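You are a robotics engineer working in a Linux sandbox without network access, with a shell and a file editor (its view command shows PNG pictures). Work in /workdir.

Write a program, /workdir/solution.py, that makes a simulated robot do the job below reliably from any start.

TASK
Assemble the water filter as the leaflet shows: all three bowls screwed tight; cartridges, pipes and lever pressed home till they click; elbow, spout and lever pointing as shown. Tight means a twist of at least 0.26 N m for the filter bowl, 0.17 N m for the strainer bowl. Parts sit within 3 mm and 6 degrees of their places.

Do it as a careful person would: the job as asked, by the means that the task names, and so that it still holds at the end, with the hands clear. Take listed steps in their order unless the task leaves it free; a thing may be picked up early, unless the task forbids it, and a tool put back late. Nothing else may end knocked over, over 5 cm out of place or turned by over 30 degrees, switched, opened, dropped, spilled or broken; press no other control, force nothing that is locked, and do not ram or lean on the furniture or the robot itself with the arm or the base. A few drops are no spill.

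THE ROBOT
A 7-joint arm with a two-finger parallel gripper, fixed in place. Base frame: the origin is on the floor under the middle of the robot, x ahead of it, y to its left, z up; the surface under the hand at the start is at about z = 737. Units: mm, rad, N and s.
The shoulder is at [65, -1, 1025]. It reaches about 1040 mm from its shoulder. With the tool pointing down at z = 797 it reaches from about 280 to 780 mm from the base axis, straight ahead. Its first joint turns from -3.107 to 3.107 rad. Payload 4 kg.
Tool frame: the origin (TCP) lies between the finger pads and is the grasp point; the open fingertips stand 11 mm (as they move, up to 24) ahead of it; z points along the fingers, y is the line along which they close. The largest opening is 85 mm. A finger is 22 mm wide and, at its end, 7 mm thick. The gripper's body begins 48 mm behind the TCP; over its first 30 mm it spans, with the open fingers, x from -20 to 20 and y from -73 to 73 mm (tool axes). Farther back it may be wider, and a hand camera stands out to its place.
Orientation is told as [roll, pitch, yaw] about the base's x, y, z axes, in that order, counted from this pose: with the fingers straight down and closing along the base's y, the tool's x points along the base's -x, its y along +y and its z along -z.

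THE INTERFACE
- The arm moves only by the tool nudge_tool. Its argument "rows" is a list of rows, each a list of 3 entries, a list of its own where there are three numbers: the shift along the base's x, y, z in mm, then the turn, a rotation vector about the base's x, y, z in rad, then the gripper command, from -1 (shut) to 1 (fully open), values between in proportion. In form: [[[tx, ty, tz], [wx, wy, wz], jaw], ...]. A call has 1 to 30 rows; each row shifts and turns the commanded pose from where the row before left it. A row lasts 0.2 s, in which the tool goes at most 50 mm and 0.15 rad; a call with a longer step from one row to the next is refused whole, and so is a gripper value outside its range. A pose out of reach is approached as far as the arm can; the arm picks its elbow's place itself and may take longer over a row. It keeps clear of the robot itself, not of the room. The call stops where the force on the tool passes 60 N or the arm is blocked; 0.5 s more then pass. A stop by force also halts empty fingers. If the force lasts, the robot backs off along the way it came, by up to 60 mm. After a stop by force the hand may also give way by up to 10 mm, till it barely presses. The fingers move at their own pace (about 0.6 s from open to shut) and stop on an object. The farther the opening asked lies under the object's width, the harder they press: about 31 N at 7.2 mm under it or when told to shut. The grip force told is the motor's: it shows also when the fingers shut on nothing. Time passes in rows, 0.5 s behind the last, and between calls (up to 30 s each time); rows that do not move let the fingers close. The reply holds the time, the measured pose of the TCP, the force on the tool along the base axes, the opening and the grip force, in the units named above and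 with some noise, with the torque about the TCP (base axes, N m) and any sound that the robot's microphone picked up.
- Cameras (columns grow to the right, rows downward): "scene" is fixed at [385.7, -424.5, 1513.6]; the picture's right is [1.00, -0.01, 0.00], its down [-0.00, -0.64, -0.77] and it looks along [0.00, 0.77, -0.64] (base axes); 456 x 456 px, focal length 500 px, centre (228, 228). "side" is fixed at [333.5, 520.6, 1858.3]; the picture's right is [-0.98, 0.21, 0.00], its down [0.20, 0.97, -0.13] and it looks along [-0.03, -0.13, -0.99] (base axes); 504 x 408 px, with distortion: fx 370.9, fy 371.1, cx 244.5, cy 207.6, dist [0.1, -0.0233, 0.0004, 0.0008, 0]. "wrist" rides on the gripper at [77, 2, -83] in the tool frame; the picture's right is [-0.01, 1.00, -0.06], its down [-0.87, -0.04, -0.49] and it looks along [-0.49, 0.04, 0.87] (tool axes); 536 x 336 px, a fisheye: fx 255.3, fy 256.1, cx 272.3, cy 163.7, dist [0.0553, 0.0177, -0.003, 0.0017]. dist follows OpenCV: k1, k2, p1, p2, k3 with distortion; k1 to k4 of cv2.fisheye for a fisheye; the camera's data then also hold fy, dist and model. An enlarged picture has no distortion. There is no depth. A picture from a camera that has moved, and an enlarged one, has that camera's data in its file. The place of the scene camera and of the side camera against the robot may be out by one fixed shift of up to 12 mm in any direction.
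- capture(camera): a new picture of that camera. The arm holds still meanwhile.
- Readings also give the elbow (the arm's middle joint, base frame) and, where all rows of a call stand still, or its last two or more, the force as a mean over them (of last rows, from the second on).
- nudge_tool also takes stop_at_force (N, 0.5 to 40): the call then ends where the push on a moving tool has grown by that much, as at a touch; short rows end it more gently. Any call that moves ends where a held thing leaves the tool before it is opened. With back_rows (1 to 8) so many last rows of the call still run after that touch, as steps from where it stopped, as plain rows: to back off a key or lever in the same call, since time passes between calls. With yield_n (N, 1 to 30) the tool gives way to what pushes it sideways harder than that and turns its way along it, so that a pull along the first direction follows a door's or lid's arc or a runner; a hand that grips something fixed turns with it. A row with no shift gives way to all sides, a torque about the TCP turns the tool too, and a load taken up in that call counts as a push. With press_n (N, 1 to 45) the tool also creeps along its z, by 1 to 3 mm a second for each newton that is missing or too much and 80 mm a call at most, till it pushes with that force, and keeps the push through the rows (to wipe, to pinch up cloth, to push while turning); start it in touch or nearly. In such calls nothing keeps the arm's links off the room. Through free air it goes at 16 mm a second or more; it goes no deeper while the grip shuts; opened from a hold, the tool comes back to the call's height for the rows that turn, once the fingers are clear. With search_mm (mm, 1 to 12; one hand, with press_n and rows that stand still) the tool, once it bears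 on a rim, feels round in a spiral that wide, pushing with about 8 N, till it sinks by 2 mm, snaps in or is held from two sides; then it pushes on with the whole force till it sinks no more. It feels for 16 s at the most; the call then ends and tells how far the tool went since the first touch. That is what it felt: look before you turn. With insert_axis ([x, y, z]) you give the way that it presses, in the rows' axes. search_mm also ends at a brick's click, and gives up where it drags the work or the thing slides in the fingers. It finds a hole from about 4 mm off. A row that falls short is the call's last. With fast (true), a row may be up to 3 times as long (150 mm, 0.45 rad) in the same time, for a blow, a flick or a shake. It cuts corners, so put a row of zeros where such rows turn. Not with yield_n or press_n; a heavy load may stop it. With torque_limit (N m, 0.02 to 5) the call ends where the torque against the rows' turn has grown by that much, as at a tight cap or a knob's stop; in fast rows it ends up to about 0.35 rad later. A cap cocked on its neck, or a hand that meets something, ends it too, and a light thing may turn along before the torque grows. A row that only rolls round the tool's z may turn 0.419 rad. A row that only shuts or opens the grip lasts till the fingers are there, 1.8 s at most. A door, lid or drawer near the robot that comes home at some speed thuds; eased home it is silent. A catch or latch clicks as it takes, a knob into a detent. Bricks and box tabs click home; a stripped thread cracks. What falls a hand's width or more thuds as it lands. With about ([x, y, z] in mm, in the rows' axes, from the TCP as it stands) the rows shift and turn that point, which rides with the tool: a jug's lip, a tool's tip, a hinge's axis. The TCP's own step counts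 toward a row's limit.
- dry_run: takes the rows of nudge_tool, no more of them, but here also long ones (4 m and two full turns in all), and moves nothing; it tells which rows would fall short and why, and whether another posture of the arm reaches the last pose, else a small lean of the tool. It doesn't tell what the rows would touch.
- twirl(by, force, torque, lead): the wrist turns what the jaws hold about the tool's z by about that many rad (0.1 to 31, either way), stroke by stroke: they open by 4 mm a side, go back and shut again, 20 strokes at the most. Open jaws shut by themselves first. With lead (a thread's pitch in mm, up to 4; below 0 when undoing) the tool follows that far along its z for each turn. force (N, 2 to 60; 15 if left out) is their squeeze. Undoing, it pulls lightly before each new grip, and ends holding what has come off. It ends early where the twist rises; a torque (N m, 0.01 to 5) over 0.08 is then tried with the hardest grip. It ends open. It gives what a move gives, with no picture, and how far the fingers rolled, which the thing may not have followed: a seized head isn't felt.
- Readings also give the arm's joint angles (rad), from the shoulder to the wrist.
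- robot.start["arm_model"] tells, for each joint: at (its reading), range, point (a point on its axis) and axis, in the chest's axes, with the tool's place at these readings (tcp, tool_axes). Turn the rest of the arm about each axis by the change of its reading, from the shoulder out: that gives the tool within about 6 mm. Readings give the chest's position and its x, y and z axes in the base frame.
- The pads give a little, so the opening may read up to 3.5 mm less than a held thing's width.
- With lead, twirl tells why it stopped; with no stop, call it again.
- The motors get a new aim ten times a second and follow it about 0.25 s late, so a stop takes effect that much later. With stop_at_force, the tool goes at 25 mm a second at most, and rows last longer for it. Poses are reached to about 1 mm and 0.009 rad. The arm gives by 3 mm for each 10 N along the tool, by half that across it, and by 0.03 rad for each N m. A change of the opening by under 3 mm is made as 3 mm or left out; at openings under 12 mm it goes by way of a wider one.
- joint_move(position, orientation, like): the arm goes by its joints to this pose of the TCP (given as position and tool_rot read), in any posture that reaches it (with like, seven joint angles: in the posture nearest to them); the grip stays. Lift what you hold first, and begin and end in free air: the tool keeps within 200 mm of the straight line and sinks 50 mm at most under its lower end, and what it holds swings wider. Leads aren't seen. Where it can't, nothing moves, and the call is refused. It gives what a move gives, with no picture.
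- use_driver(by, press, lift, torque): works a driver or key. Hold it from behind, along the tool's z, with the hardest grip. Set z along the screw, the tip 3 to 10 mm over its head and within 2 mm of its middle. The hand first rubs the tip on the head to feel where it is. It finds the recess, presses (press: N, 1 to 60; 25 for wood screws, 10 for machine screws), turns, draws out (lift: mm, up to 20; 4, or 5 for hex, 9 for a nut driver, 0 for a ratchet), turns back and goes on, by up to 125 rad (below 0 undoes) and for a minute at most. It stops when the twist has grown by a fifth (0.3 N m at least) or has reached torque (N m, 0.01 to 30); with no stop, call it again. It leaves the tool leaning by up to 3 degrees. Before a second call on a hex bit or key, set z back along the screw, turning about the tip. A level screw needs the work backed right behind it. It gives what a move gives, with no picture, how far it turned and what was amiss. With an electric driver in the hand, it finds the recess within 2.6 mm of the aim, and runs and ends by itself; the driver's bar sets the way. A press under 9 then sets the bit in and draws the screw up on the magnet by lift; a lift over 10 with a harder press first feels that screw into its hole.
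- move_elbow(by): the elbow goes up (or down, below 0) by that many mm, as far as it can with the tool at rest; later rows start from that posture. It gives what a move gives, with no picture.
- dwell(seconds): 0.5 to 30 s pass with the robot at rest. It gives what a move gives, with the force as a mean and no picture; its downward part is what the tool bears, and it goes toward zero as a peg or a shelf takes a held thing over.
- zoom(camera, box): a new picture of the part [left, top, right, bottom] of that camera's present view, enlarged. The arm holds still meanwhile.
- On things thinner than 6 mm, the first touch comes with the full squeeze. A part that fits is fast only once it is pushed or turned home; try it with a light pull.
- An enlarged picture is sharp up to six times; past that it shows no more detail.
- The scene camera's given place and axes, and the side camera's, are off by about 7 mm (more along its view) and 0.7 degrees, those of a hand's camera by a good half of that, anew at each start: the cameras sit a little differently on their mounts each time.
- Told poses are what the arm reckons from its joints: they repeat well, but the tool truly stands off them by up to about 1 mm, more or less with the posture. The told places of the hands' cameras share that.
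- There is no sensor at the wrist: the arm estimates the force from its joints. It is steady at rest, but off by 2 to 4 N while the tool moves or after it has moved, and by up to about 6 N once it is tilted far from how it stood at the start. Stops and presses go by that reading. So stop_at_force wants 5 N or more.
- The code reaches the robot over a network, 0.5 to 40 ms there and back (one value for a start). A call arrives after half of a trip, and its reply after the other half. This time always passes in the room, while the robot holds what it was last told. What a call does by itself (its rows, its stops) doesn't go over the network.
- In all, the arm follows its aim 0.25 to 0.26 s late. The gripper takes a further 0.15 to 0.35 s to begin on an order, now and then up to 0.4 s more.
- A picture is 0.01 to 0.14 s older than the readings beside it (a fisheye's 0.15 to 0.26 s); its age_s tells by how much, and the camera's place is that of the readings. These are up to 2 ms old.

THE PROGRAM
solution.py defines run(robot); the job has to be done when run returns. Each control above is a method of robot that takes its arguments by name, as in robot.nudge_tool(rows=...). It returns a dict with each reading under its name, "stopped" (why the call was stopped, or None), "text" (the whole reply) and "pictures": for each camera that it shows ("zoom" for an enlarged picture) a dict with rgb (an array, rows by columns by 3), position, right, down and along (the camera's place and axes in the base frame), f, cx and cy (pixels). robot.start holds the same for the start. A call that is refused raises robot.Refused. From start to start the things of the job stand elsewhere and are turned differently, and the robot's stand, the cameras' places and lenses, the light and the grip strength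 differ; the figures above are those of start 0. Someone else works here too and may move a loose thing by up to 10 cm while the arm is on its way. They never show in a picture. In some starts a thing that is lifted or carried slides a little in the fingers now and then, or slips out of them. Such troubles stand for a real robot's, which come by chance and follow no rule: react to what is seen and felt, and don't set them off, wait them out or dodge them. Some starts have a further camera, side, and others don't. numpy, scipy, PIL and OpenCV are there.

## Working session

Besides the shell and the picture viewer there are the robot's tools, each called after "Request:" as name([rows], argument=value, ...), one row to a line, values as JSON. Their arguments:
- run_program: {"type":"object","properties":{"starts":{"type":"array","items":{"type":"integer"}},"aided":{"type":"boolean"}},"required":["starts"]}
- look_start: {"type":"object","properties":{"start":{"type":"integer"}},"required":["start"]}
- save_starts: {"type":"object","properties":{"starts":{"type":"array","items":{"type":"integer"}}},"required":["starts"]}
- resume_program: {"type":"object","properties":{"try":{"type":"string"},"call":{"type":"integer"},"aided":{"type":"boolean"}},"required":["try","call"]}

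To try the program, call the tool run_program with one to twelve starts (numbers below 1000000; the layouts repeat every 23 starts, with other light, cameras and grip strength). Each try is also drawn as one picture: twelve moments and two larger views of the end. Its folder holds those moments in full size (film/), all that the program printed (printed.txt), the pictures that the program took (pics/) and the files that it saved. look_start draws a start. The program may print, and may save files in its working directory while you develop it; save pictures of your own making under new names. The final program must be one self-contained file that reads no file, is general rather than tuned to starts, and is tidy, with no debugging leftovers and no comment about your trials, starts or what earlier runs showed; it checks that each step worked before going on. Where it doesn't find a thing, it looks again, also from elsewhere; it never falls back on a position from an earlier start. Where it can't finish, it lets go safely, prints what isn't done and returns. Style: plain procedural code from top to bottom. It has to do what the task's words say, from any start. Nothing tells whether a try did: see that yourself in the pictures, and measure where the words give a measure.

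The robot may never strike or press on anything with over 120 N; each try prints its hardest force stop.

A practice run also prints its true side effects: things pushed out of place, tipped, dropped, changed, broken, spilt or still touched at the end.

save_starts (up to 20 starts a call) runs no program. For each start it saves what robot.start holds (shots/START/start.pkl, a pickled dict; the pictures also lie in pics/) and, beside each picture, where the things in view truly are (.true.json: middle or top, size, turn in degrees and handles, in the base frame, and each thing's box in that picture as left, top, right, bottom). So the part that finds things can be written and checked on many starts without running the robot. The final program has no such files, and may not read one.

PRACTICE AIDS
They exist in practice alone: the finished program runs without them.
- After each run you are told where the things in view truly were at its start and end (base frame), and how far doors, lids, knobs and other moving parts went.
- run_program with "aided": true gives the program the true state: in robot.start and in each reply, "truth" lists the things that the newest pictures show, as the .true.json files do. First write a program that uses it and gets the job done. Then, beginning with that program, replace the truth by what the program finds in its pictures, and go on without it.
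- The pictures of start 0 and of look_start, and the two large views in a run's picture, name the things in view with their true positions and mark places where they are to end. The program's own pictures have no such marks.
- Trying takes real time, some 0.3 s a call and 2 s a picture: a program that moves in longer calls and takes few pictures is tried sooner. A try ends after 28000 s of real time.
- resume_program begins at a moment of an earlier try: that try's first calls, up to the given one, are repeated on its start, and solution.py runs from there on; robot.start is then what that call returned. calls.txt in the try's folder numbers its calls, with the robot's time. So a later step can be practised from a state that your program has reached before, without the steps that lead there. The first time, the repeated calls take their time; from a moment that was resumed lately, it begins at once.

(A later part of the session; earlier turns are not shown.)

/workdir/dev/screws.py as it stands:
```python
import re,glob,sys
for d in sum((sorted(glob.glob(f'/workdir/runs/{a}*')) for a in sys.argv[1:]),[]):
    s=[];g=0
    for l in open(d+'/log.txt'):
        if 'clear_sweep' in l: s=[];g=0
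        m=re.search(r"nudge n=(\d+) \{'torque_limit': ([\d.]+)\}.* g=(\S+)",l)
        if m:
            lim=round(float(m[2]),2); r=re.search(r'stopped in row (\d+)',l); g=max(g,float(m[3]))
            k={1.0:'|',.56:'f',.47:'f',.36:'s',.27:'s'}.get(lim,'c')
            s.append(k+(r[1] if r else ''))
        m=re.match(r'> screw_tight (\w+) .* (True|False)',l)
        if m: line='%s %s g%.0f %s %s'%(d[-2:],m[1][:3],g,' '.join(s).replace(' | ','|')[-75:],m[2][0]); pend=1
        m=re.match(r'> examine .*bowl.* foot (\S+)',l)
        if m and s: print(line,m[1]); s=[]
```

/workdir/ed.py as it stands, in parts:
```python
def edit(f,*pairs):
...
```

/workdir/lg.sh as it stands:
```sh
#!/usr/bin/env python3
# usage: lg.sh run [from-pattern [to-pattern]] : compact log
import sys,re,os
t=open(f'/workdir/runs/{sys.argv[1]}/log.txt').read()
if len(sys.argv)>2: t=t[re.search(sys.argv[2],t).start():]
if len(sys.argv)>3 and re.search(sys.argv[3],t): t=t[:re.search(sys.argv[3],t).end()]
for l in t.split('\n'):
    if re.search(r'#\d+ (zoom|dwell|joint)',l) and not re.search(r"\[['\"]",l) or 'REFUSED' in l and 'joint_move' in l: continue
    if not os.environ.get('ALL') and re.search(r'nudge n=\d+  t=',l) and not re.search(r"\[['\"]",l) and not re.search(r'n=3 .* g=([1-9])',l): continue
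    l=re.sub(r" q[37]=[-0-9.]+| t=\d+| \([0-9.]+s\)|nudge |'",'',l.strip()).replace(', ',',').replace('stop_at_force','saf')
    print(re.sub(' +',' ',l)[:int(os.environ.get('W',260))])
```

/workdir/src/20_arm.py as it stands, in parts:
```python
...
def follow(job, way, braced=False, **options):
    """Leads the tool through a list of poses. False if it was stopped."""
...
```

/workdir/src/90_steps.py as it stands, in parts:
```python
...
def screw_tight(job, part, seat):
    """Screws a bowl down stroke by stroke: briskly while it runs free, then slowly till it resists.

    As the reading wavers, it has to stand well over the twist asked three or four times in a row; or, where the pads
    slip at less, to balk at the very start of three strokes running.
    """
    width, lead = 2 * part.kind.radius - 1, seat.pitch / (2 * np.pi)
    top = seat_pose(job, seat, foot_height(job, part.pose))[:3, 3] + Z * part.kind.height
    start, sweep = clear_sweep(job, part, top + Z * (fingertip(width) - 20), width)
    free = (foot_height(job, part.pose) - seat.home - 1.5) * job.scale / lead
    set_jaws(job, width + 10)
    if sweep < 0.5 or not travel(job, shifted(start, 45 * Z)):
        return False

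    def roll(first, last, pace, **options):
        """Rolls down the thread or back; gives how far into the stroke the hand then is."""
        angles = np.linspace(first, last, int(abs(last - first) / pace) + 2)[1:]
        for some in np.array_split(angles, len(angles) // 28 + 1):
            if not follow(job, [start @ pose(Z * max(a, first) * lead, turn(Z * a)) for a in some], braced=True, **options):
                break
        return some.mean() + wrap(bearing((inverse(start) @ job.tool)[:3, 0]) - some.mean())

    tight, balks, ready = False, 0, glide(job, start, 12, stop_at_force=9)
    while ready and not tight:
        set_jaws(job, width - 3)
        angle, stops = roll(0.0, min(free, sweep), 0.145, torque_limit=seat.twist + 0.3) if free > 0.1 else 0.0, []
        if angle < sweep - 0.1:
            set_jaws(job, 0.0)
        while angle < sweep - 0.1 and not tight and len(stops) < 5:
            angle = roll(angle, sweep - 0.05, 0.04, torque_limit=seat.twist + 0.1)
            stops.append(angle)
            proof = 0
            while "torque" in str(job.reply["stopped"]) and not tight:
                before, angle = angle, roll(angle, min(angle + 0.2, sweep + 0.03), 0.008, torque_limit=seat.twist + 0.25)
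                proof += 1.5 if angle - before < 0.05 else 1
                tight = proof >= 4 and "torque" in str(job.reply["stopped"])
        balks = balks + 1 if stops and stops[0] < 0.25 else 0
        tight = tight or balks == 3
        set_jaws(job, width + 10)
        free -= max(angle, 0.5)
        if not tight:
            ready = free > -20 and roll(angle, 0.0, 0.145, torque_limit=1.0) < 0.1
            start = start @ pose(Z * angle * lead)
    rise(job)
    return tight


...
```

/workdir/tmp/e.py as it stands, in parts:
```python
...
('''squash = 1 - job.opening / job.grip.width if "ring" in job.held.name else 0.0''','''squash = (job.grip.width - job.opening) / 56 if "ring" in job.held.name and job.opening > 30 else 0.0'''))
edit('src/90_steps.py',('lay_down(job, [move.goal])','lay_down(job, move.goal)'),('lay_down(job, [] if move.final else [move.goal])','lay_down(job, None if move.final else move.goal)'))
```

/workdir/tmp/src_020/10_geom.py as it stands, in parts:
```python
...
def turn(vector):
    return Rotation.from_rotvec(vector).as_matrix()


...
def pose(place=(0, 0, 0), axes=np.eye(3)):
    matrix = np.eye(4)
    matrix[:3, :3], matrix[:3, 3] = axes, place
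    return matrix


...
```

```bash
cd /workdir; cat src/20_arm.py; cat resume.sh; cat dev/full.py
```

```text
# ---------------------------------------------------------------- the arm's model

def chain(axes, points, angles):
    """The displacement of each link for a stack of joint angles."""
    total = np.tile(np.eye(4), (len(angles), 1, 1))
    links = []
    for k in range(angles.shape[1]):
        step = np.tile(np.eye(4), (len(angles), 1, 1))
        step[:, :3, :3] = turn(angles[:, k, None] * axes[k])
        step[:, :3, 3] = points[k] - step[:, :3, :3] @ points[k]
        total = total @ step
        links.append(total)
    return links


def read_arm(start):
    """The arm's joints and tool in the base frame, with all joint angles at zero."""
    model = start["arm_model"]
    chest = pose(start["chest position"], np.array(start["chest axes"]).T)
    axes, points = unit(model["axis"]) @ chest[:3, :3].T, carry(chest, model["point"])
    links = [link[0] for link in chain(axes, points, -np.array([model["at"]]))]
    tool = links[6] @ chest @ pose(model["tcp"], np.array(model["tool_axes"]).T)
    axes = np.array([link[:3, :3] @ axis for link, axis in zip(links, axes)])
    points = np.array([carry(link, point) for link, point in zip(links, points)])
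    hand_length = (tool[:3, 3] - points[5]) @ tool[:3, 2]
    return Record(axes=axes, points=points, tool=tool, range=np.array(model["range"]),
                  hand_length=hand_length, wrist=carry(tool, -hand_length * Z))


def tool_at(arm, joints):
    return chain(arm.axes, arm.points, joints)[6] @ arm.tool


def joints_for(arm, tools, swivel=0.0):
    """Joint angles, elbow up, for a stack of tool poses, and how far each set is from its limits."""
    wrist = tools[:, :3, 3] - arm.hand_length * tools[:, :3, 2]
    out = wrist - [arm.points[0, 0], arm.points[0, 1], arm.points[1, 2]]
    upper, fore = arm.points[3, 2] - arm.points[1, 2], arm.wrist[2] - arm.points[3, 2]
    bend = np.arccos(np.clip(((out ** 2).sum(1) - upper ** 2 - fore ** 2) / (2 * upper * fore), -1, 0.99))
    joints = np.zeros((len(tools), 7))
    aside = fore * np.sin(bend) * np.sin(swivel)
    ahead = np.sqrt(np.maximum((out[:, :2] ** 2).sum(1) - aside ** 2, 1))
    joints[:, 0] = np.arctan2(out[:, 1], out[:, 0]) + np.arctan2(aside, ahead)
    joints[:, 1] = np.arctan2(ahead, out[:, 2]) - np.arctan2(fore * np.sin(bend) * np.cos(swivel),
                                                             upper + fore * np.cos(bend))
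    joints[:, 2], joints[:, 3] = swivel, bend
    for _ in range(5):
        links = chain(arm.axes, arm.points, joints[:, :4])
        reached = carry(links[3], [arm.wrist])[:, 0]
        slopes = np.stack([np.cross(links[k][:, :3, :3] @ arm.axes[k],
                                    reached - carry(links[k], [arm.points[k]])[:, 0]) for k in (0, 1, 3)], 1)
        step = np.linalg.solve(slopes @ slopes.transpose(0, 2, 1) + 10 * np.eye(3),
                               slopes @ (wrist - reached)[..., None])
        joints[:, [0, 1, 3]] += np.clip(step[..., 0], -0.4, 0.4)
    basis = frame(arm.axes[4], np.cross(arm.axes[5], arm.axes[4]))
    rest = basis.T @ links[3][:, :3, :3].transpose(0, 2, 1) @ tools[:, :3, :3] @ arm.tool[:3, :3].T @ basis
    joints[:, 4] = np.arctan2(rest[:, 1, 2], rest[:, 0, 2])
    joints[:, 5] = np.arccos(np.clip(rest[:, 2, 2], -1, 1))
    joints[:, 6] = np.arctan2(rest[:, 2, 1], -rest[:, 2, 0]) * np.sign(arm.axes[6] @ arm.axes[4])
    slack = np.minimum(joints - arm.range[:, 0], arm.range[:, 1] - joints).min(1)
    slack = np.minimum(slack, np.minimum(joints[:, 5], joints[:, 3]) - 0.2)
    return joints, np.where(np.linalg.norm(wrist - reached, axis=1) < 0.5, slack, -1.0)


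def fingertip(opening):
    """How far the fingertips stand ahead of the TCP at an opening."""
    return np.sqrt(57.5 ** 2 - (opening / 2 - 5.7) ** 2) - 33.0


def finger_balls(opening):
    """Balls (x, y, z, radius) that cover the two fingertips, in the tool frame."""
    tip, half = fingertip(opening), opening / 2
    profile = [(0, 0), (7, 0), (0, 9), (10, 9), (0, 18), (13, 18), (0, 28), (14, 28), (0, 38), (16, 38)]
    return np.array([[x, side * (half + out), tip - back, 0.0]
                     for side in (-1, 1) for out, back in profile for x in np.linspace(-11, 11, 3 if out + back else 5)])


def hand_balls(job, opening):
    """Balls that cover the hand behind its fingertips, with its camera and the wrist."""
    tip, half = fingertip(opening), opening / 2
    outer = np.linspace((half + 25.5, tip - 51), (55.5 + opening / 12, -63.5 - opening * 0.28), 6)
    inner = [*np.linspace((half + 7.5, tip - 44.5), (13, -77), 5), (5, -66), (30, -80), (46, -84)]
    balls = [[x, side * y, z, 7] for side in (-1, 1) for links, wide in ((outer, 7), (inner, 13))
             for y, z in links for x in (-wide, 0, wide)]
    balls += [[0, 0, z, 42] for z in range(-110, -290, -25)] + [[0, 0, -310, 65]]
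    balls += [[-46, y, z, 16] for y in (-9, 9) for z in (-82, -98, -114)]
    balls += [[64, y, -155, 26] for y in (-30, 0, 30)]
    balls += [[*carry(job.mount, -12 * Z), 25], [55, 0, -112, 20]]
    return np.array(balls, float)


# ---------------------------------------------------------------- moving the arm

def gaps_of(job, balls, tools, ignore=()):
    """For each tool pose, the least gap between the balls and the room; wide gaps aren't told apart."""
    middle = balls[:, :3].mean(0)
    reach = (np.linalg.norm(balls[:, :3] - middle, axis=1) + balls[:, 3]).max()
    points, middles = carry(tools, balls[:, :3]), carry(tools, [middle])[:, 0]
    gaps = np.full(len(tools), 2 * ROOM)
    for name, solids in job.solids.items():
        for solid in [] if name in ignore else solids:
            near = distance_to(solid, middles) - reach < gaps
            if near.any():
                gaps[near] = np.minimum(gaps[near], (distance_to(solid, points[near]) - balls[:, 3]).min(1))
    return gaps


def forearm_gaps(job, joints):
    link = chain(job.arm.axes, job.arm.points, joints[:, :4])[3]
    balls = np.column_stack([np.linspace(job.arm.points[3], job.arm.wrist, 6), np.full(6, 60.0)])
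    return gaps_of(job, balls, link)


def travel_gaps(job, joints):
    balls = np.vstack([finger_balls(job.opening), hand_balls(job, job.opening), job.load])
    return np.minimum(gaps_of(job, balls, tool_at(job.arm, joints)), forearm_gaps(job, joints))


def note(job, reply, aim=None, braced=False):
    """Keeps the readings of a reply, and the commanded pose, from which the next rows count.

    That pose is drawn toward the measured one, so that small misses are made up for; but not while the hand is
    `braced` against something, where that would build up a force.
    """
    job.reply = reply
    job.tool = pose(reply["position"], Rotation.from_euler("xyz", reply["tool_rot"]).as_matrix() @ FINGERS_DOWN)
    job.opening = float(np.clip(reply["width"], 0, FULL_OPENING))
    job.force = np.array(reply.get("mean force", reply["wrist_force"]))
    job.joints = np.array(reply["joint angles"])
    job.clicks += sum(line.startswith("heard") and "snap" in line for line in reply["text"].splitlines())
    job.aim = job.tool
    if aim is not None and not reply["stopped"]:
        shift, vector = difference(job.tool, aim)
        if braced:
            job.aim = aim
        elif np.linalg.norm(shift) < 2:
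            job.aim = pose(job.tool[:3, 3] + 0.7 * shift, turn(0.7 * vector) @ job.tool[:3, :3])
    return reply


def follow(job, way, braced=False, **options):
    """Leads the tool through a list of poses. False if it was stopped."""
    for first in range(0, len(way), 28):
        rows, last = [], job.aim
        for aim in way[first:first + 28]:
            for step in straight_way(last, aim, 49.0, 0.148):
                shift, vector = difference(last, step)
                rows.append([shift.round(3).tolist(), vector.round(5).tolist(), job.jaw])
                last = step
        if note(job, job.robot.nudge_tool(rows=rows[:30], **options), last, braced)["stopped"]:
            return False
    return True


def glide(job, target, step=25.0, **options):
    return follow(job, straight_way(job.tool, target, step), **options)


def joint_way(start, end):
    return np.linspace(start, end, int(np.abs((end - start) / [0.02, 0.02, 0.05, 0.025, 0.04, 0.04, 0.08]).max()) + 2)


def stations(job, joints, scattered):
    """Joint angles above some given ones and nearer to the robot, by which a way may lead."""
    tool = tool_at(job.arm, joints[None])[0]
    inward = -unit((tool[:3, 3] - job.arm.points[0]) * [1, 1, 0])
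    poses = [shifted(tool, Z * up + inward * back) for up, back in ((50, 0), (120, 0), (60, 90), (160, 110))]
    for up in np.linspace(10, 220, scattered):
        shift, vector = job.chance.normal(size=(2, 3)) * (up + 30)
        poses.append(shifted(turned_about(tool, tool[:3, 3], vector / 900), Z * up + shift / 7 + inward * up / 5))
    for reach, height in ((450, 260), (400, 420)):
        place = job.arm.points[0] * [1, 1, 0] - inward * reach + Z * (job.level + height)
        poses.append(pose(place, frame(-Z, tool[:3, 0])))
    nodes = joints_for(job.arm, np.array(poses))[0]
    nodes[:-2] = joints + wrap(nodes[:-2] - joints)
    nodes = np.vstack([nodes, joints - np.outer([0.15, 0.35], np.eye(7)[1])])
    nodes[:, [3, 5]] = np.maximum(nodes[:, [3, 5]], 0.28)
    return np.clip(nodes, job.arm.range[:, 0] + 0.07, job.arm.range[:, 1] - 0.07)


def plan_way(job, target):
    """The joint angles at the corners of a clear way to a tool pose, or None. A narrow way is the second choice."""
    (end,), (slack,) = joints_for(job.arm, target[None])
    if slack < 0 or travel_gaps(job, end[None])[0] < -2:
        return None
    for scattered, least in ((0, ROOM / 2), (40, 4.0)):
        nodes = np.vstack([job.joints, end, stations(job, job.joints, scattered), stations(job, end, scattered)])
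        room = np.minimum(travel_gaps(job, nodes) - 2, ROOM)
        kept = (room >= least) | (np.arange(len(nodes)) < 2)
        way = shortest_way(job, nodes[kept], room[kept], least / 25)
        if way is not None:
            return way
    return None


def exposure(job, joints):
    """What it costs that a way carries the load high up, over the leaflet, or along the worktop's front edge."""
    if not job.held:
        return 0.0
    load = carry(tool_at(job.arm, joints), [job.load[:, :3].mean(0)])[:, 0]
    _, back, height = carry(inverse(job.worktop), load).T
    brink = np.clip(1 - (back - job.extent[0][1]) / (70 + height / 2), 0, 2)
    leaflet = np.min([distance_to(solid, load - np.outer(height, Z)) for solid in job.screens], 0) < 30
    return (0.12 * brink + 0.06 * leaflet + height / 12000).sum()


def shortest_way(job, nodes, room, widening):
    """The nodes of the shortest way from the first to the second, with at least each node's room round it."""
    cost = np.abs((nodes[:, None] - nodes) * [1, 1, 0.4, 0.8, 0.5, 0.5, 0.3]).max(-1) + 0.05 + (ROOM - room) / ROOM
    clear = set()
    for _ in range(400):
        before = dijkstra(cost, indices=0, return_predecessors=True)[1]
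        if before[1] < 0:
            break
        legs, node = [], 1
        while node:
            legs.insert(0, (before[node], node))
            node = before[node]
        if clear.issuperset(legs):
            return nodes[[b for _, b in legs]]
        a, b = next(leg for leg in legs if leg not in clear)
        way = joint_way(nodes[a], nodes[b])
        grown = widening * np.arange(len(way))
        if (travel_gaps(job, way) < np.minimum(np.minimum(room[a] + grown, room[b] + grown[::-1]), ROOM)).any():
            cost[a, b] = cost[b, a] = np.inf
        else:
            clear.add((a, b))
            cost[a, b] += exposure(job, way)
    return None


def swing_to(job, joints):
    """Goes straight to some joint angles: by the joints, or where that is refused, piece by piece by rows."""
    tool = tool_at(job.arm, joints[None])[0]
    angles = Rotation.from_matrix(tool[:3, :3] @ FINGERS_DOWN).as_euler("xyz")
    way = tool_at(job.arm, joint_way(job.joints, joints))[:0:-2][::-1]
    for piece in np.array_split(way, min(len(way), 4)):
        try:
            note(job, job.robot.joint_move(position=tool[:3, 3].tolist(), orientation=angles.tolist(),
                                           like=joints.tolist()), tool)
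            break
        except job.robot.Refused:
            if not follow(job, piece):
                break
    shift, vector = difference(job.tool, tool)
    return not job.reply["stopped"] and np.linalg.norm(shift) < 12 and np.linalg.norm(vector) < 0.06


def travel(job, target):
    """Takes the hand and its load to a pose through free air. False if it doesn't get there."""
    way = plan_way(job, target)
    if way is None and travel_gaps(job, job.joints[None])[0] < ROOM:
        glide(job, shifted(job.aim, Z * 45), stop_at_force=9)
        way = plan_way(job, target)
    return way is not None and all(swing_to(job, joints) for joints in way)


def rest(job, seconds=0.5):
    note(job, job.robot.dwell(seconds=seconds), job.aim)


#!/bin/bash
# usage: resume.sh run checkpoint devfiles... ; embeds the job state, prints the call number
cd /workdir; python3 - "$1" "$2" <<'P'
import os,sys,pickle,zlib,base64
b=open(f'runs/{sys.argv[1]}/c_{sys.argv[2]}.pkl','rb').read(); print('call',pickle.loads(b)[0])
open('tmp/state.py','w').write('STATE = %r\nCOUNT = %s\n'%(base64.b64encode(zlib.compress(b)),os.environ.get('N',12)))
P
shift; shift; ./build.sh dev/harness.py tmp/state.py "$@"
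_begin, _do_step, _run = begin, do_step, run
def begin(robot): return _begin(Spy(robot))
def do_step(job, seat):
    k = [s is seat for s in STEPS].index(True); checkpoint(job, str(k)); m = job.manifold
    ok = _do_step(job, seat)
    d = difference(m, job.manifold)
    log('STEP', k, seat.kind, ok, 'manifold moved %.1f mm %.1f deg' % (np.linalg.norm(d[0]), np.degrees(d[1][2])))
    for p in job.parts.values():
        if p.seated and seat.kind in p.name and np.linalg.norm(p.pose[:2, 3] - seat_pose(job, seat, 0)[:2, 3]) < 40: peek(job, p.name, p.last)
    return ok
if 'STATE' in globals():
    def run(robot):
        job = resumed(robot); k = sum(p.seated for p in job.parts.values())
        for seat in STEPS[k:k + COUNT]:
            if not do_step(job, seat): break
        stand_clear(job)
```

```bash
cd /workdir && grep -h "^STEP" runs/02[01]_*/log.txt | awk '{mm=$(NF-3); dg=$(NF-1); if (mm>2.5 || dg>1.5 || dg<-1.5) print}' | sort -k2,2n | cut -c1-100; python dev/screws.py 021 | cut -c1-200 | head -50; sed -n 1,109p src/60_kit.py | grep -n -i -E "bowl" 
```

```text
STEP 4 filter bowl True manifold moved 0.4 mm -2.2 deg
STEP 4 filter bowl True manifold moved 0.6 mm -1.8 deg
STEP 4 filter bowl True manifold moved 1.5 mm -1.6 deg
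STEP 4 filter bowl True manifold moved 1.7 mm -1.7 deg
STEP 4 filter bowl True manifold moved 13.0 mm -24.5 deg
STEP 4 filter bowl True manifold moved 3.9 mm -4.0 deg
STEP 5 filter bowl True manifold moved 2.6 mm -1.9 deg
STEP 5 filter bowl True manifold moved 3.9 mm -2.2 deg
STEP 5 filter bowl True manifold moved 4.9 mm -3.9 deg
STEP 7 strainer bowl True manifold moved 3.0 mm 0.6 deg
STEP 7 strainer bowl True manifold moved 3.9 mm 0.5 deg
STEP 7 strainer bowl True manifold moved 8.4 mm -2.9 deg
STEP 9 inlet elbow True manifold moved 2.7 mm 0.1 deg
STEP 9 inlet elbow True manifold moved 2.9 mm 0.4 deg
STEP 9 inlet elbow True manifold moved 3.7 mm 0.4 deg
STEP 10 tap lever True manifold moved 2.8 mm -0.3 deg
STEP 10 tap lever True manifold moved 3.1 mm -0.3 deg
STEP 11 curved spout True manifold moved 3.0 mm 0.7 deg
12 fil g52 f f|| f s s s|| s24 c15 c4 c4 T 38.1
12 fil g53 f f|| f s s|| s24 c20 c4 c4 T 37.9
12 str g53 f|f|f|f s|s s|s s17 c s|s2 c5 c4 c4 T 33.3
13 fil g41 f f|| f f|| f s s s s s4 c5 c26 c4 T 38.0
13 fil g41 f f|| f f s|| s s s s23 c s8 c8 c5 c4 T 37.4
13 str g41 f|f|f|f s12 c s25 c|s s|s s|s9 c5 c s6 c5 c4 c3 T 32.3
14 fil g90 f f|| f s s s|| s s11 c5 c4 c5 T 37.8
14 fil g89 f f|| f s s|| s s11 c4 c5 c5 T 37.9
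14 str g89 f|f|f|f|f|f s6 c|s23 c s|s s17 c s|s3 c10 c3 c4 T 33.0
15 fil g61 f f|| f s s|| s10 c7 c20 c4 T 37.8
15 fil g61 f f|| f s s s|| s12 c4 c5 c5 T 37.8
15 str g61 f|f|f|f|f|f s|s s|s3 c4 c4 c4 T 33.0
16 fil g59 f f|| f f s|| s s s24 c19 c4 c4 T 37.6
16 fil g59 f f|| f f s|| s s s27 c4 c4 c4 T 37.8
16 str g58 f|f|f|f|f s s|s11 c s12 c23 c4 c4 T 32.7
17 fil g51 f f|| f s s|| s s12 c20 c s8 c3 c4 c4 T 38.0
17 fil g51 f f|| f s s s|| s s15 c4 c4 c4 T 37.3
17 str g52 f|f|f|f|f s s8 c s|s s|s6 c s s6 c s5 c7 c4 c4 T 32.6
18 fil g78 f f|| f f s s|| s s s22 c7 c4 c4 T 38.0
18 fil g78 f f|| f f s|| s s s22 c7 c5 c5 T 38.1
18 str g77 f|f|f|f s s|s s8 c s|s s14 c s|s s6 c s6 c5 c4 c4 T 32.6
19 fil g64 f f|| f f|| f s s s4 c s4 c8 c4 c4 T 38.1
19 fil g64 f f|| f f|| f s s23 c s4 c4 c4 c4 T 38.2
19 str g65 f|f|f|f s|s18 c s7 c s15 c|s s10 c s6 c5 c4 c4 T 32.8
21 fil g51 f f|| f f|| f s s20 c4 c4 c5 T 38.0
21 fil g51 f f|| f f|| f s s18 c7 c4 c4 T 38.5
21 str g52 f|f|f|f|f|f|f s|s s|s7 c6 c4 c4 T 32.8
22 fil g40 f f|| f f s s|| s s7 c25 c4 c4 T 38.0
22 fil g40 f f|| f f s|| s s13 c7 c4 c4 T 37.9
22 str g40 f|f|f|f|f s|s s|s s9 c4 c4 c4 T 32.4
69 fil g57 f f|| f f|| f s s s24 c4 c5 c5 T 37.8
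69 fil g58 f f|| f f|| f s s s27 c4 c5 c5 T 38.2
69 str g58 f|f|f|f|f|f s|s s|s s22 c11 c4 c4 T 33.0
64:    bowl = [rim(Z * 0, 27.3), rod(Z * 0, Z * 16, 27.4), rim(Z * 16, 27.2), rod(Z * 16, Z * 105, 26.7),
94:        "filter bowl": can(bowl, "blue", 27.4, 108),
96:        "strainer bowl": can(strainer, "pale", 18.8, 56),
```

```bash
cd /workdir && cp -r src tmp/src_021 && python3 - <<'P'
exec(open('ed.py').read())
edit('src/90_steps.py',
('''    As the reading wavers, it has to stand well over the twist asked three or four times in a row; or, where the pads
    slip at less, to balk at the very start of three strokes running.
''','''    In the slow part the hand also bears down, so that the manifold doesn't turn along. As the reading wavers, it has
    to stand well over the twist asked three or four times in a row; or, where the pads slip at less, to balk at the
    very start of three strokes running.
'''),
('''    def roll(first, last, pace, **options):
        """Rolls down the thread or back; gives how far into the stroke the hand then is."""
        angles = np.linspace(first, last, int(abs(last - first) / pace) + 2)[1:]
        for some in np.array_split(angles, len(angles) // 28 + 1):
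            if not follow(job, [start @ pose(Z * max(a, first) * lead, turn(Z * a)) for a in some], braced=True, **options):
                break
''','''    def roll(first, last, pace, limit, bear=0.0):
        """Rolls down the thread or back; gives how far into the stroke the hand then is."""
        angles = np.linspace(first, last, int(abs(last - first) / pace) + 2)[1:]
        for some in np.array_split(angles, len(angles) // 28 + 1):
            way = [start @ pose(Z * (max(a, first) * lead + bear), turn(Z * a)) for a in some]
            if not follow(job, way, braced=True, torque_limit=limit):
                break
'''),
('0.145, torque_limit=seat.twist + 0.3)','0.145, seat.twist + 0.3)'),
('0.04, torque_limit=seat.twist + 0.1)','0.04, seat.twist + 0.1, 5)'),
('0.008, torque_limit=seat.twist + 0.25)','0.008, seat.twist + 0.25, 5)'),
('0.145, torque_limit=1.0)','0.145, 1.0)'),
)
P
cat src/85_hand.py; N=4 ./resume.sh 021_start17 4 dev/full.py
```

```text
# ---------------------------------------------------------------- taking and leaving parts

SQUEEZE = {"seal ring": 2.2, "strainer gauze": 5.0}  # mm under the width
FIRM = 9.0  # the same for rigid parts


def stand_still(job, count, **options):
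    reply = job.robot.nudge_tool(rows=[[[0, 0, 0], [0, 0, 0], job.jaw]] * count, **options)
    note(job, reply, None if options else job.aim, braced=True)


def set_jaws(job, opening):
    job.jaw = float(np.clip(2 * opening / FULL_OPENING - 1, -1, 1))
    stand_still(job, 3)


def drawn_back(job, tool):
    """Where the open hand best goes to get clear of a part: steeply up, or else back along its fingers."""
    balls = np.vstack([finger_balls(job.opening), hand_balls(job, job.opening)])
    ways = [np.array([shifted(tool, unit(way_out(tool) - back * tool[:3, 2]) * far) for far in range(10, 61, 10)])
            for back in (0, 1, 6)]
    return max(ways, key=lambda way: min(gaps_of(job, balls, way, ("table",)).min(), 2))[-1]


def rise(job):
    return glide(job, drawn_back(job, job.aim), 14)


def hold(job, part, where):
    """Notes that a part is in the hand, at this pose."""
    job.held, job.within = part, inverse(job.tool) @ where
    job.load = np.column_stack([carry(job.within, part.kind.balls[:, :3]), part.kind.balls[:, 3]])
    part.racked = part.seated = False
    set_pose(job, part, None)


def held_pose(job):
    return job.tool @ job.within


def roomy_opening(job, part, where, tool, width):
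    """The widest opening, within reason, at which the fingers clear what is round a part."""
    tools = np.array([shifted(tool, way_out(tool) * height) for height in (0, 20, 40)])
    for spare in (22, 16, 12):
        opening = min(width + spare, FULL_OPENING)
        balls = np.vstack([finger_balls(opening), hand_balls(job, opening)])
        if gaps_of(job, balls, tools, (part.name, "table")).min() > 5 and clears_part(job, part.kind, inverse(where) @ tool, opening):
            return opening
    return width + 8


def reach_for(job, part, where, grip):
    """Brings the open fingers round a part, with a last look on the way. Gives the part's pose, or None."""
    tool = where @ grip.hold
    set_jaws(job, roomy_opening(job, part, where, tool, grip.width))
    if not travel(job, drawn_back(job, tool)):
        return None
    rest(job)
    view = snap(job, part.last, part.kind.size + 15)
    seen, share = fit_pose([view], part.kind, where, (0.7, 0.7, 0.01, 0.001, 0.001, 0.02), screens_for(job, part.name))
    if share < 0.36:
        return None
    if not glide(job, seen @ grip.hold, 12, stop_at_force=9):
        rise(job)
        return None
    return seen


def grasp(job, part, where, grip):
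    """Grips a part. False if it isn't there, or isn't held."""
    begun = grip.askew or grip
    where = reach_for(job, part, where, begun)
    if where is None:
        return False
    set_jaws(job, grip.width - SQUEEZE.get(part.name.rstrip(" 12"), FIRM))
    if abs(job.opening + 1 - grip.width) > 4:
        set_jaws(job, max(job.opening, begun.width) + 8)
        rise(job)
        return False
    hold(job, part, where @ begun.hold @ inverse(grip.hold))
    job.grip, job.gripped = grip, job.opening
    return True


def see_in_hand(job):
    """Measures how the held part sits between the fingers. False if it is no longer there."""
    rest(job)
    kind, where = job.held.kind, held_pose(job)
    if job.opening < job.gripped - 4 and job.opening < (job.jaw + 1) * FULL_OPENING / 2 + 1.5:
        return False
    middle = carry(where, kind.balls[:, :3].mean(0))
    views = [snap(job, middle, kind.size + 25)] + second_view(job, middle, kind.size + 25)
    squash = (job.grip.width - job.opening) / 56 if "ring" in job.held.name and job.opening > 30 else 0.0
    oval = np.diag([1 + 0.92 * squash, 1 - squash, 1, 1])
    pads, others = job.tool @ pose(14 * Z), screens_for(job, job.held.name)
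    poses = [turned_about(where, pads[:3, 3], pads[:3, 1] * 0.06 * k) @ oval for k in sorted(range(-8, 9), key=abs)]
    poses += [] if kind.round else [where @ pose(axes=turn(Z * 0.08 * k)) for k in range(-5, 6) if k]
    shifts = lattice((-15, 16, 2.5), (0, 1), (-15, 16, 2.5)) @ pads[:3, :3].T
    skew = 0.01 if kind.round else 0.03
    stayed = fit_pose(views, kind, poses[0], (0.8, 0.5, 0.8, skew, 0.6 / kind.size, skew), others, pads)
    slid = fit_among(views, kind, poses, shifts, (1.5, 0.5, 1.5, skew, 0.05, skew), others, pads)
    where, share = slid if slid[1] > stayed[1] + 0.04 else stayed
    if share > 0.5:
        hold(job, job.held, where @ inverse(oval))
    return share > 0.6 or "ring" not in job.held.name


def let_go(job):
    """Opens the fingers and lifts them off the part."""
    part, where = job.held, held_pose(job)
    set_jaws(job, roomy_opening(job, part, where, job.tool, job.opening + 1))
    job.held, job.load = None, np.zeros((0, 4))
    set_pose(job, part, where)
    rise(job)


def give_up_for_lost(job):
    """Notes that the held part has left the fingers somewhere under the hand."""
    part = job.held
    part.strayed, part.last = True, np.array([*job.tool[:2, 3], job.level])
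    job.held, job.load = None, np.zeros((0, 4))
    rest(job, 3)


def hover(job, goals, extra, height):
    """Brings the held part over the handiest of some poses, and makes sure how it sits. Gives that pose, or None."""
    part = job.held
    for _ in range(4 if len(goals) else 0):
        tools = np.array(goals) @ inverse(job.within)
        turning = [np.linalg.norm(difference(job.tool, tool)[1]) for tool in tools]
        costs = np.minimum(pose_costs(job, part, tools, job.opening), pose_costs(job, part, tools, job.opening, 2.0) + 2)
        costs += extra + 0.05 * np.array(turning)
        usable = (k for k in np.argsort(costs)[:6] if np.isfinite(costs[k]))
        best = next((k for k in usable if plan_way(job, shifted(tools[k], Z * height)) is not None), None)
        if best is None:
            return None
        arrived = travel(job, shifted(tools[best], Z * height))
        if not see_in_hand(job):
            give_up_for_lost(job)
            return None
        if arrived and apart(part.kind, held_pose(job), shifted(goals[best], Z * height)) < 5:
            return goals[best]
    return None


def lead_to(job, where, step=12.0, **options):
    """Takes the held part straight to a pose."""
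    return glide(job, where @ inverse(job.within), step, **options)


def lay_down(job, planned=None):
    """Lays the held part on the worktop: at a planned pose, else at rest at a free spot, else as it is held."""
    part, where = job.held, held_pose(job)
    spots = free_spots(job, part)
    foot = np.array([*carry(where, part.kind.middle)[:2], lowest_point(part.kind, where)])
    at_rest = [like for spot in spots for lie in rests_at(job, part, spot) for like in likenesses(part, lie)]
    as_held = [spun @ shifted(where, -foot) for spot in spots for spun in spins(pose(spot), 12)]
    for poses in ([] if planned is None else [planned], at_rest, as_held):
        goal = hover(job, poses, 0.0, 25)
        if not job.held:
            return
        if goal is not None:
            if lead_to(job, shifted(goal, 5 * Z), stop_at_force=8):
                lead_to(job, shifted(goal, -0.5 * Z), 1.2, stop_at_force=7)
            break
    else:
        lead_to(job, shifted(held_pose(job), Z * (job.level - lowest_point(part.kind, held_pose(job)))), stop_at_force=7)
    part.strayed = True
    let_go(job)


call 218
2223 solution.py
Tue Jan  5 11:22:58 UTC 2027
```

Request:
resume_program(try="021_start17", call=218, aided=true)

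```text
start 17: the program ran to its end; ended at 1096 s after 299 calls; force stops 0; side effects: none; picture: runs/022_start17/film.png
truly, at the start (base frame, mm): filter manifold middle [390.0, 307.0, 762.0], turned -45.0 degrees; seal ring middle [52.0, 493.0, 752.0], turned -48.0 degrees; seal ring middle [113.0, 425.0, 752.0], turned -48.0 degrees; strainer gauze middle [373.0, 162.0, 758.0], turned 3.0 degrees; white cartridge middle [120.0, 540.0, 752.0], turned -31.0 degrees; black cartridge middle [219.0, 485.0, 752.0], turned -31.0 degrees; filter bowl middle [230.0, 698.0, 763.0], turned -121.0 degrees; filter bowl middle [62.0, 617.0, 763.0], turned -167.0 degrees; strainer bowl middle [558.0, 20.0, 755.0], turned 121.0 degrees; link pipe middle [694.0, 238.0, 771.0], turned 91.0 degrees; inlet elbow middle [538.0, 136.0, 743.0], turned -143.0 degrees; curved spout middle [755.0, 198.0, 814.0], turned -89.0 degrees; tap lever middle [609.0, 86.0, 747.0], turned -48.0 degrees; seal rest middle [82.0, 459.0, 744.0], turned -48.0 degrees; burner cap middle [-90.0, 601.0, 744.0], turned -48.0 degrees; leaflet middle [473.0, 478.0, 863.0], turned -43.0 degrees
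truly, at the end (base frame, mm): filter manifold middle [391.0, 309.0, 762.0], turned -46.0 degrees; seal ring middle [398.0, 331.0, 770.0], turned -48.0 degrees; seal ring middle [452.0, 275.0, 770.0], turned -48.0 degrees; strainer gauze middle [350.0, 382.0, 789.0], turned 77.0 degrees; white cartridge middle [398.0, 331.0, 812.0], turned 133.0 degrees; black cartridge middle [452.0, 276.0, 812.0], turned -92.0 degrees; filter bowl middle [398.0, 331.0, 823.0], turned 151.0 degrees; filter bowl middle [452.0, 276.0, 823.0], turned -28.0 degrees; strainer bowl middle [350.0, 381.0, 794.0], turned -156.0 degrees; link pipe middle [694.0, 238.0, 771.0], turned 91.0 degrees; inlet elbow middle [538.0, 136.0, 743.0], turned -143.0 degrees; curved spout middle [755.0, 198.0, 814.0], turned -89.0 degrees; tap lever middle [609.0, 86.0, 747.0], turned -48.0 degrees; leaflet middle [473.0, 478.0, 863.0], turned -43.0 degrees; seal rest middle [82.0, 459.0, 744.0], turned -48.0 degrees
```

```bash
cd /workdir && python dev/screws.py 022; grep -h "^STEP" runs/022_start17/log.txt; W=200 ./lg.sh 022_start17 2>/dev/null | grep -E "torque_limit: 0\.(36|51|27|42)|screw_tight" | sed -E 's/: the torque grew.*//; s/torque_limit: //' | cut -c1-150
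```

```text
17 fil g52 f f|| f s s|| s s11 c25 c4 c4 T 38.0
17 fil g52 f f|| f s s|| s s13 c14 c4 c5 T 38.1
17 str g51 f|f|f|f|s5 c s s|s s|s9 c s s12 c3 c3 c3 T 32.6
STEP 4 filter bowl True manifold moved 0.3 mm -0.1 deg
STEP 5 filter bowl True manifold moved 1.4 mm -0.4 deg
STEP 6 strainer gauze True manifold moved 0.7 mm 0.0 deg
STEP 7 strainer bowl True manifold moved 0.8 mm -0.0 deg
#276 n=25 {0.36} p=[397.5,329.6,874.9] F=[-2.4,-2.2,9.9] M=[-0.09,0.08,0.08] w=49.7 g=50.7 
#277 n=25 {0.36} p=[397.5,329.6,874.3] F=[-2.2,-1.6,9.8] M=[-0.08,0.07,0.17] w=49.7 g=50.4 
#283 n=27 {0.36} p=[396.9,329.8,873.6] F=[-1.5,-3.3,4.7] M=[-0.16,0.21,0.18] w=50.5 g=51.2 
#284 n=27 {0.36} p=[397.1,329.9,873.4] F=[-0.7,-0.9,0.2] M=[-0.02,0.25,0.04] w=50.5 g=51.4 [stopped in row 11
#285 n=25 {0.51} p=[397.3,330.0,873.3] F=[0.0,-0.6,-1.1] M=[0.17,-0.12,0.19] w=50.5 g=50.8 [stopped in row 25
#286 n=25 {0.51} p=[397.4,330.0,873.3] F=[0.3,-0.3,-1.1] M=[0.2,-0.14,0.18] w=50.5 g=51.5 [stopped in row 4
#287 n=25 {0.51} p=[397.4,330.0,873.3] F=[0.4,-0.3,-1.0] M=[0.17,-0.14,0.19] w=50.5 g=51.1 [stopped in row 4
> screw_tight filter bowl 1 True @289
#355 n=22 {0.36} p=[451.4,275.1,875.1] F=[-2.0,-1.3,11.3] M=[-0.08,0.15,0.24] w=50.5 g=50.1 
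#356 n=21 {0.36} p=[451.3,275.1,874.5] F=[-1.6,-2.2,10.5] M=[-0.11,0.1,0.26] w=50.5 g=49.6 
#362 n=27 {0.36} p=[451.1,275.6,873.9] F=[-2.4,-1.9,9.1] M=[-0.06,0.15,0.42] w=49.7 g=51.7 
#363 n=27 {0.36} p=[451.2,275.7,873.7] F=[0.2,-0.1,0.3] M=[-0.14,0.21,0.12] w=49.7 g=51.1 [stopped in row 13
#364 n=25 {0.51} p=[451.3,275.8,873.7] F=[0.6,-0.7,-0.2] M=[-0.16,0.11,0.24] w=49.7 g=51.5 [stopped in row 14
#365 n=25 {0.51} p=[451.4,275.9,873.7] F=[0.3,-0.4,0.1] M=[-0.17,0.05,0.22] w=49.7 g=51.5 [stopped in row 4
#366 n=25 {0.51} p=[451.5,276.1,873.7] F=[0.0,-0.2,-0.5] M=[-0.13,0.02,0.24] w=49.7 g=51.5 [stopped in row 5
> screw_tight filter bowl 2 True @368
#481 n=22 {0.27} p=[348.6,381.5,823.1] F=[0.7,-1.2,0.5] M=[-0.09,0.32,0.23] w=33.5 g=51.1 [stopped in row 5
#482 n=26 {0.42000000000000004} p=[348.7,381.7,823.0] F=[-2.7,-2.1,5.6] M=[0.02,0.06,0.11] w=33.5 g=51.2 
#483 n=18 {0.27} p=[349.0,382.0,822.9] F=[-1.3,-0.3,4.3] M=[0.04,0.05,0.22] w=33.5 g=50.7 
#484 n=17 {0.27} p=[349.5,382.1,822.6] F=[0.0,-0.5,4.1] M=[0.05,0.26,0.11] w=33.5 g=51.2 
#489 n=22 {0.27} p=[349.7,381.5,824.6] F=[-1.4,-3.0,9.0] M=[0.09,0.14,0.11] w=34.0 g=51.4 
#490 n=22 {0.27} p=[349.8,381.3,824.8] F=[-1.1,-1.5,7.7] M=[-0.08,0.04,0.15] w=34.0 g=51.3 
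#495 n=22 {0.27} p=[350.0,381.2,824.9] F=[-0.5,-0.5,0.1] M=[0.06,0.13,0.31] w=34.0 g=51.2 [stopped in row 9
#496 n=26 {0.42000000000000004} p=[349.9,381.2,824.8] F=[-0.6,-3.1,12.1] M=[0.06,0.33,0.35] w=34.0 g=51.3 
#497 n=16 {0.27} p=[349.9,381.1,824.6] F=[-0.7,-3.0,10.2] M=[-0.06,0.08,0.29] w=34.0 g=51.2 
#498 n=15 {0.27} p=[349.8,381.1,824.4] F=[0.7,-0.5,-0.3] M=[0.17,0.09,0.4] w=34.0 g=51.4 [stopped in row 12
#499 n=25 {0.42000000000000004} p=[349.8,381.1,824.4] F=[0.1,-1.2,0.4] M=[0.24,0.05,0.38] w=34.0 g=51.0 [stopped in row 3
#500 n=25 {0.42000000000000004} p=[349.8,381.1,824.4] F=[0.6,-1.2,0.4] M=[0.2,0.09,0.37] w=34.0 g=51.1 [stopped in row 3
#501 n=25 {0.42000000000000004} p=[349.8,381.1,824.4] F=[0.6,-1.5,1.3] M=[0.23,0.1,0.35] w=34.0 g=51.4 [stopped in row 3
> screw_tight strainer bowl True @503
```

```bash
cd /workdir; W=170 ./lg.sh 021_start18 "checkpoint 0" "STEP 0" 2>/dev/null | grep -v "fit track_man" | head -120
```

```text
checkpoint 0 54 real 760
fit <genexpr> v[63,66] q=0.86 d=[-0.1 -0.3 1.2] rot=[-0.0,-0.01,-0.0]
> plan_moves seal ring 1 [(0.3,tilt 12 w 54,True)] @66
fit reach_for v[70] q=0.91 d=[-0.3 0.6 -0. ] rot=[-0.0,-0.0,-0.0]
#71 n=5 {saf: 9} p=[112.9,384.6,771.0] F=[0.7,-0.6,1.5] M=[0.12,0.21,-0.02] w=76.0 g=0.1 
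#73 n=6 {saf: 12} p=[112.7,383.9,831.3] F=[0.0,-0.8,0.6] M=[-0.06,0.03,-0.12] w=51.3 g=0.4 
fit see_in_hand v[75,76] q=0.81 d=[-0. 0.2 -0.9] rot=[-0.0,-0.01,0.0]
fit see_in_hand v[75,76] q=0.83 d=[ 0.5 -0.3 -1.7] rot=[-0.01,-0.01,0.0]
fit see_in_hand v[79,80] q=0.81 d=[ 0. 0.1 -0.6] rot=[-0.0,-0.0,0.0]
fit see_in_hand v[79,80] q=0.83 d=[ 0.2 -0.4 -1.1] rot=[-0.01,-0.0,0.0]
#83 n=2 {saf: 9} p=[424.3,247.9,812.0] F=[0.5,0.3,-0.6] M=[-0.04,-0.02,0.0] w=51.3 g=0.1 
#84 n=1 {saf: 9} p=[424.3,248.2,806.5] F=[-0.1,0.0,1.2] M=[-0.01,-0.08,-0.16] w=51.3 g=0.0 
#86 n=7 {saf: 7} p=[423.3,247.8,793.7] F=[1.9,-0.1,0.8] M=[-0.11,0.43,-0.1] w=51.3 g=0.0 
> put_on_seat True foot [-0.7 -0.6 38.2] @86
fit examine v[91,94,95] q=0.43 d=[0.4 0.1 1.2] rot=[0.0,0.0,0.0]
> examine seal ring 1 False off [-0.7 -0.6] foot 38.2 tilt 0.2 yaw 150.1 @96
fit examine v[99,102,103] q=0.42 d=[ 0.4 -0.2 1.2] rot=[0.0,0.01,0.0]
> examine seal ring 1 False off [-0.7 -0.6] foot 38.2 tilt 0.2 yaw 150.1 @104
> locate seal ring 1 False @140
fit examine v[143,146,147] q=0.40 d=[0.2 0. 2.3] rot=[-0.07,0.19,1.95]
> examine seal ring 1 False off [-0. -0.] foot 39.0 tilt 0.0 yaw -0.0 @148
fit examine v[151,154,155] q=0.40 d=[0.2 0.1 2.2] rot=[-0.03,0.18,1.57]
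> examine seal ring 1 False off [-0. 0.] foot 39.0 tilt 0.0 yaw -0.0 @156
fit <genexpr> v[162,165] q=0.87 d=[-0.3 -0.4 1. ] rot=[0.0,-0.01,-0.01]
> plan_moves seal ring 2 [(0.4,tilt 12 w 54,True)] @165
fit reach_for v[169] q=0.91 d=[-0.3 0.8 0. ] rot=[-0.0,-0.0,-0.0]
#170 n=6 {saf: 9} p=[180.9,318.3,771.0] F=[0.6,0.1,0.6] M=[0.11,0.16,-0.24] w=74.5 g=0.1 
#172 n=6 {saf: 12} p=[180.0,318.2,830.7] F=[0.6,-2.3,-0.6] M=[0.15,0.04,-0.02] w=51.3 g=0.7 
fit see_in_hand v[174,175] q=0.87 d=[-0.4 0.3 -0.4] rot=[0.01,0.0,0.0]
fit see_in_hand v[174,175] q=0.87 d=[-0.4 0.4 -0.4] rot=[0.01,0.0,0.0]
fit see_in_hand v[179,180] q=0.71 d=[-0.3 0.7 0. ] rot=[-0.07,-0.01,0.0]
fit see_in_hand v[179,180] q=0.80 d=[-0.2 0.5 -0.2] rot=[-0.09,-0.03,0.0]
#183 n=2 {saf: 9} p=[425.9,246.2,810.7] F=[0.5,0.0,1.3] M=[-0.01,0.07,-0.17] w=51.3 g=0.1 
#184 n=1 {saf: 9} p=[426.0,245.8,805.8] F=[0.5,-0.6,-0.2] M=[0.06,0.12,-0.23] w=51.3 g=0.0 
#186 n=6 {saf: 7} p=[426.0,246.5,794.7] F=[-1.4,-1.3,0.8] M=[0.39,-0.22,-0.06] w=51.3 g=0.2 
> put_on_seat True foot [-0.1 0.5 39.9] @186
fit examine v[191,194,195] q=0.42 d=[0.5 0.4 9.8] rot=[-0.31,-0.13,0.43]
> examine seal ring 2 False off [-0.1 0.5] foot 39.9 tilt 0.2 yaw 134.9 @196
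fit examine v[199,202,203] q=0.42 d=[0.4 0.2 3.4] rot=[-0.33,0.09,-0.81]
> examine seal ring 2 False off [-0.1 0.5] foot 39.9 tilt 0.2 yaw 134.9 @204
fit <genexpr> v[213,217,220] q=0.34 d=[-0.5 0.5 -0. ] rot=[-0.0,0.0,-0.0]
fit <genexpr> v[213,217,220] q=0.71 d=[ 0.6 0.2 -2. ] rot=[0.01,0.01,-0.01]
fit <genexpr> v[213,217,220] q=0.68 d=[ 0.4 0.7 -1.9] rot=[-0.0,0.03,0.01]
fit <genexpr> v[213,217,220] q=0.72 d=[-0. 0.7 1.8] rot=[-0.0,0.02,0.0]
fit <genexpr> v[213,217,220] q=0.71 d=[-0.1 0.8 1.6] rot=[-0.01,-0.0,0.03]
fit <genexpr> v[213,217,220] q=0.69 d=[ 0.4 0.8 -2. ] rot=[0.01,0.02,-0.01]
fit <genexpr> v[213,217,220] q=0.66 d=[-0.2 0.1 -1.7] rot=[0.01,0.02,-0.01]
fit <genexpr> v[213,217,220] q=0.71 d=[-0. -0. 0.] rot=[-0.0,0.0,0.0]
fit <genexpr> v[213,217,220] q=0.72 d=[-0. 0. 0.] rot=[-0.0,0.0,0.0]
> plan_moves seal ring 2 [(1.5,tilt 24 w 54,True)] @220
fit reach_for v[224] q=0.71 d=[ 1.2 0.3 -0. ] rot=[-0.0,0.0,0.0]
#225 n=5 {saf: 9} p=[451.8,235.1,807.9] F=[-1.0,0.9,0.5] M=[-0.13,-0.35,0.12] w=74.5 g=0.0 
#227 n=7 {saf: 12} p=[451.9,235.1,869.1] F=[0.2,-0.2,-2.1] M=[-0.03,0.19,-0.08] w=51.3 g=0.4 
fit see_in_hand v[229,230] q=0.35 d=[-0.3 0. 0. ] rot=[0.0,0.0,-0.0]
fit see_in_hand v[229,230] q=0.47 d=[ 3. 0.2 -4.8] rot=[0.0,0.47,0.01]
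> see_in_hand False @230
> give_up_for_lost None @231
fit <genexpr> v[256,259,262] q=0.18 d=[ 6.4 -0.6 0.2] rot=[-0.0,0.0,0.0]
fit <genexpr> v[256,259,262] q=0.33 d=[-0.3 -0.6 -0.3] rot=[-0.03,0.0,0.04]
fit <genexpr> v[256,259,262] q=0.37 d=[-0.6 -0.1 -0.7] rot=[0.03,-0.01,-0.02]
fit <genexpr> v[256,259,262] q=0.32 d=[-0.2 -0.6 -0.8] rot=[-0.03,0.0,0.05]
fit <genexpr> v[256,259,262] q=0.38 d=[-0.8 -0.9 -0.4] rot=[-0.02,0.01,-0.01]
fit <genexpr> v[256,259,262] q=0.33 d=[-0.3 -1.1 -0.4] rot=[-0.05,0.01,0.03]
fit <genexpr> v[256,259,262] q=0.36 d=[-0.1 0.6 -0.7] rot=[0.01,0.0,-0.04]
fit <genexpr> v[256,259,262] q=0.42 d=[-0.4 -1.2 0.1] rot=[-0.04,0.02,0.03]
fit <genexpr> v[256,259,262] q=0.45 d=[ 6.5 -3.8 0.1] rot=[-0.04,0.02,0.04]
> inspect seal ring 1 False @262
fit <genexpr> v[286,289,292] q=0.59 d=[-3.4 -7.6 2. ] rot=[-0.04,-0.01,0.2]
fit <genexpr> v[286,289,292] q=0.81 d=[-1.2 -1.1 0.6] rot=[0.08,-0.03,-0.0]
fit <genexpr> v[286,289,292] q=0.81 d=[ 0.1 0.2 -0.7] rot=[0.09,-0.14,0.01]
fit <genexpr> v[286,289,292] q=0.81 d=[-1.1 0.8 -0.1] rot=[0.02,-0.09,0.01]
fit <genexpr> v[286,289,292] q=0.81 d=[-0.5 -1.1 1.2] rot=[0.07,-0.06,-0.0]
fit <genexpr> v[286,289,292] q=0.81 d=[ 0.2 -0.5 1.2] rot=[0.1,-0.07,-0.0]
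fit <genexpr> v[286,289,292] q=0.81 d=[ 0.2 -0.5 1.2] rot=[0.09,0.01,-0.01]
fit <genexpr> v[286,289,292] q=0.81 d=[-0. -0. -0.] rot=[0.0,-0.0,0.01]
> plan_moves seal ring 1 [(0.8,tilt 12 w 54,True)] @292
fit reach_for v[296] q=0.81 d=[ 0.1 -0.2 0. ] rot=[0.0,-0.0,-0.0]
#297 n=5 {saf: 9} p=[447.6,312.8,761.9] F=[-1.5,-0.1,1.0] M=[-0.03,-0.33,0.1] w=62.3 g=0.1 
#299 n=6 {saf: 12} p=[449.9,312.0,822.0] F=[-0.2,0.9,-0.8] M=[-0.21,-0.1,0.18] w=51.3 g=0.3 
fit see_in_hand v[301,302] q=0.77 d=[ 0.6 -0.3 -0.2] rot=[-0.01,-0.01,0.0]
fit see_in_hand v[301,302] q=0.77 d=[ 0.6 -0.4 -0.2] rot=[-0.02,-0.0,0.0]
fit see_in_hand v[306,307] q=0.80 d=[ 0.4 -0.3 0. ] rot=[0.0,-0.01,-0.0]
fit see_in_hand v[306,307] q=0.82 d=[ 0.5 -1. 1.1] rot=[-0.01,-0.01,-0.0]
#310 n=2 {saf: 9} p=[426.4,244.7,812.3] F=[-1.1,-0.9,0.3] M=[0.14,-0.17,0.07] w=51.3 g=0.1 
#311 n=1 {saf: 9} p=[426.5,244.4,807.6] F=[0.1,-1.1,0.5] M=[0.15,0.07,0.1] w=51.3 g=0.7 
#313 n=7 {saf: 7} p=[425.4,244.7,796.4] F=[-2.4,0.0,4.2] M=[-0.01,0.05,0.25] w=52.1 g=5.7 
> put_on_seat True foot [-0.7 -0.4 40.1] @313
fit examine v[318,321,322] q=0.87 d=[-0.1 -0.5 1.5] rot=[0.3,-0.09,-1.1]
> examine seal ring 1 True off [0.4 0.1] foot 41.8 tilt 17.0 yaw -108.2 @323
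#326 n=3 {saf: 9} p=[425.9,244.7,816.5] F=[1.1,-0.4,1.7] M=[0.01,0.24,-0.07] w=46.0 g=0.1 
#327 n=22 {saf: 14} p=[426.3,245.0,794.0] F=[0.1,-1.3,0.5] M=[0.01,0.11,0.01] w=46.0 g=0.0 
> push_from_above seal ring 1 False @329
fit examine v[332,335,336] q=0.80 d=[ 0.5 0.2 -7.1] rot=[0.0,-0.01,-0.0]
> examine seal ring 1 True off [0.3 0.5] foot 34.4 tilt 0.4 yaw -108.2 @337
STEP 0
```

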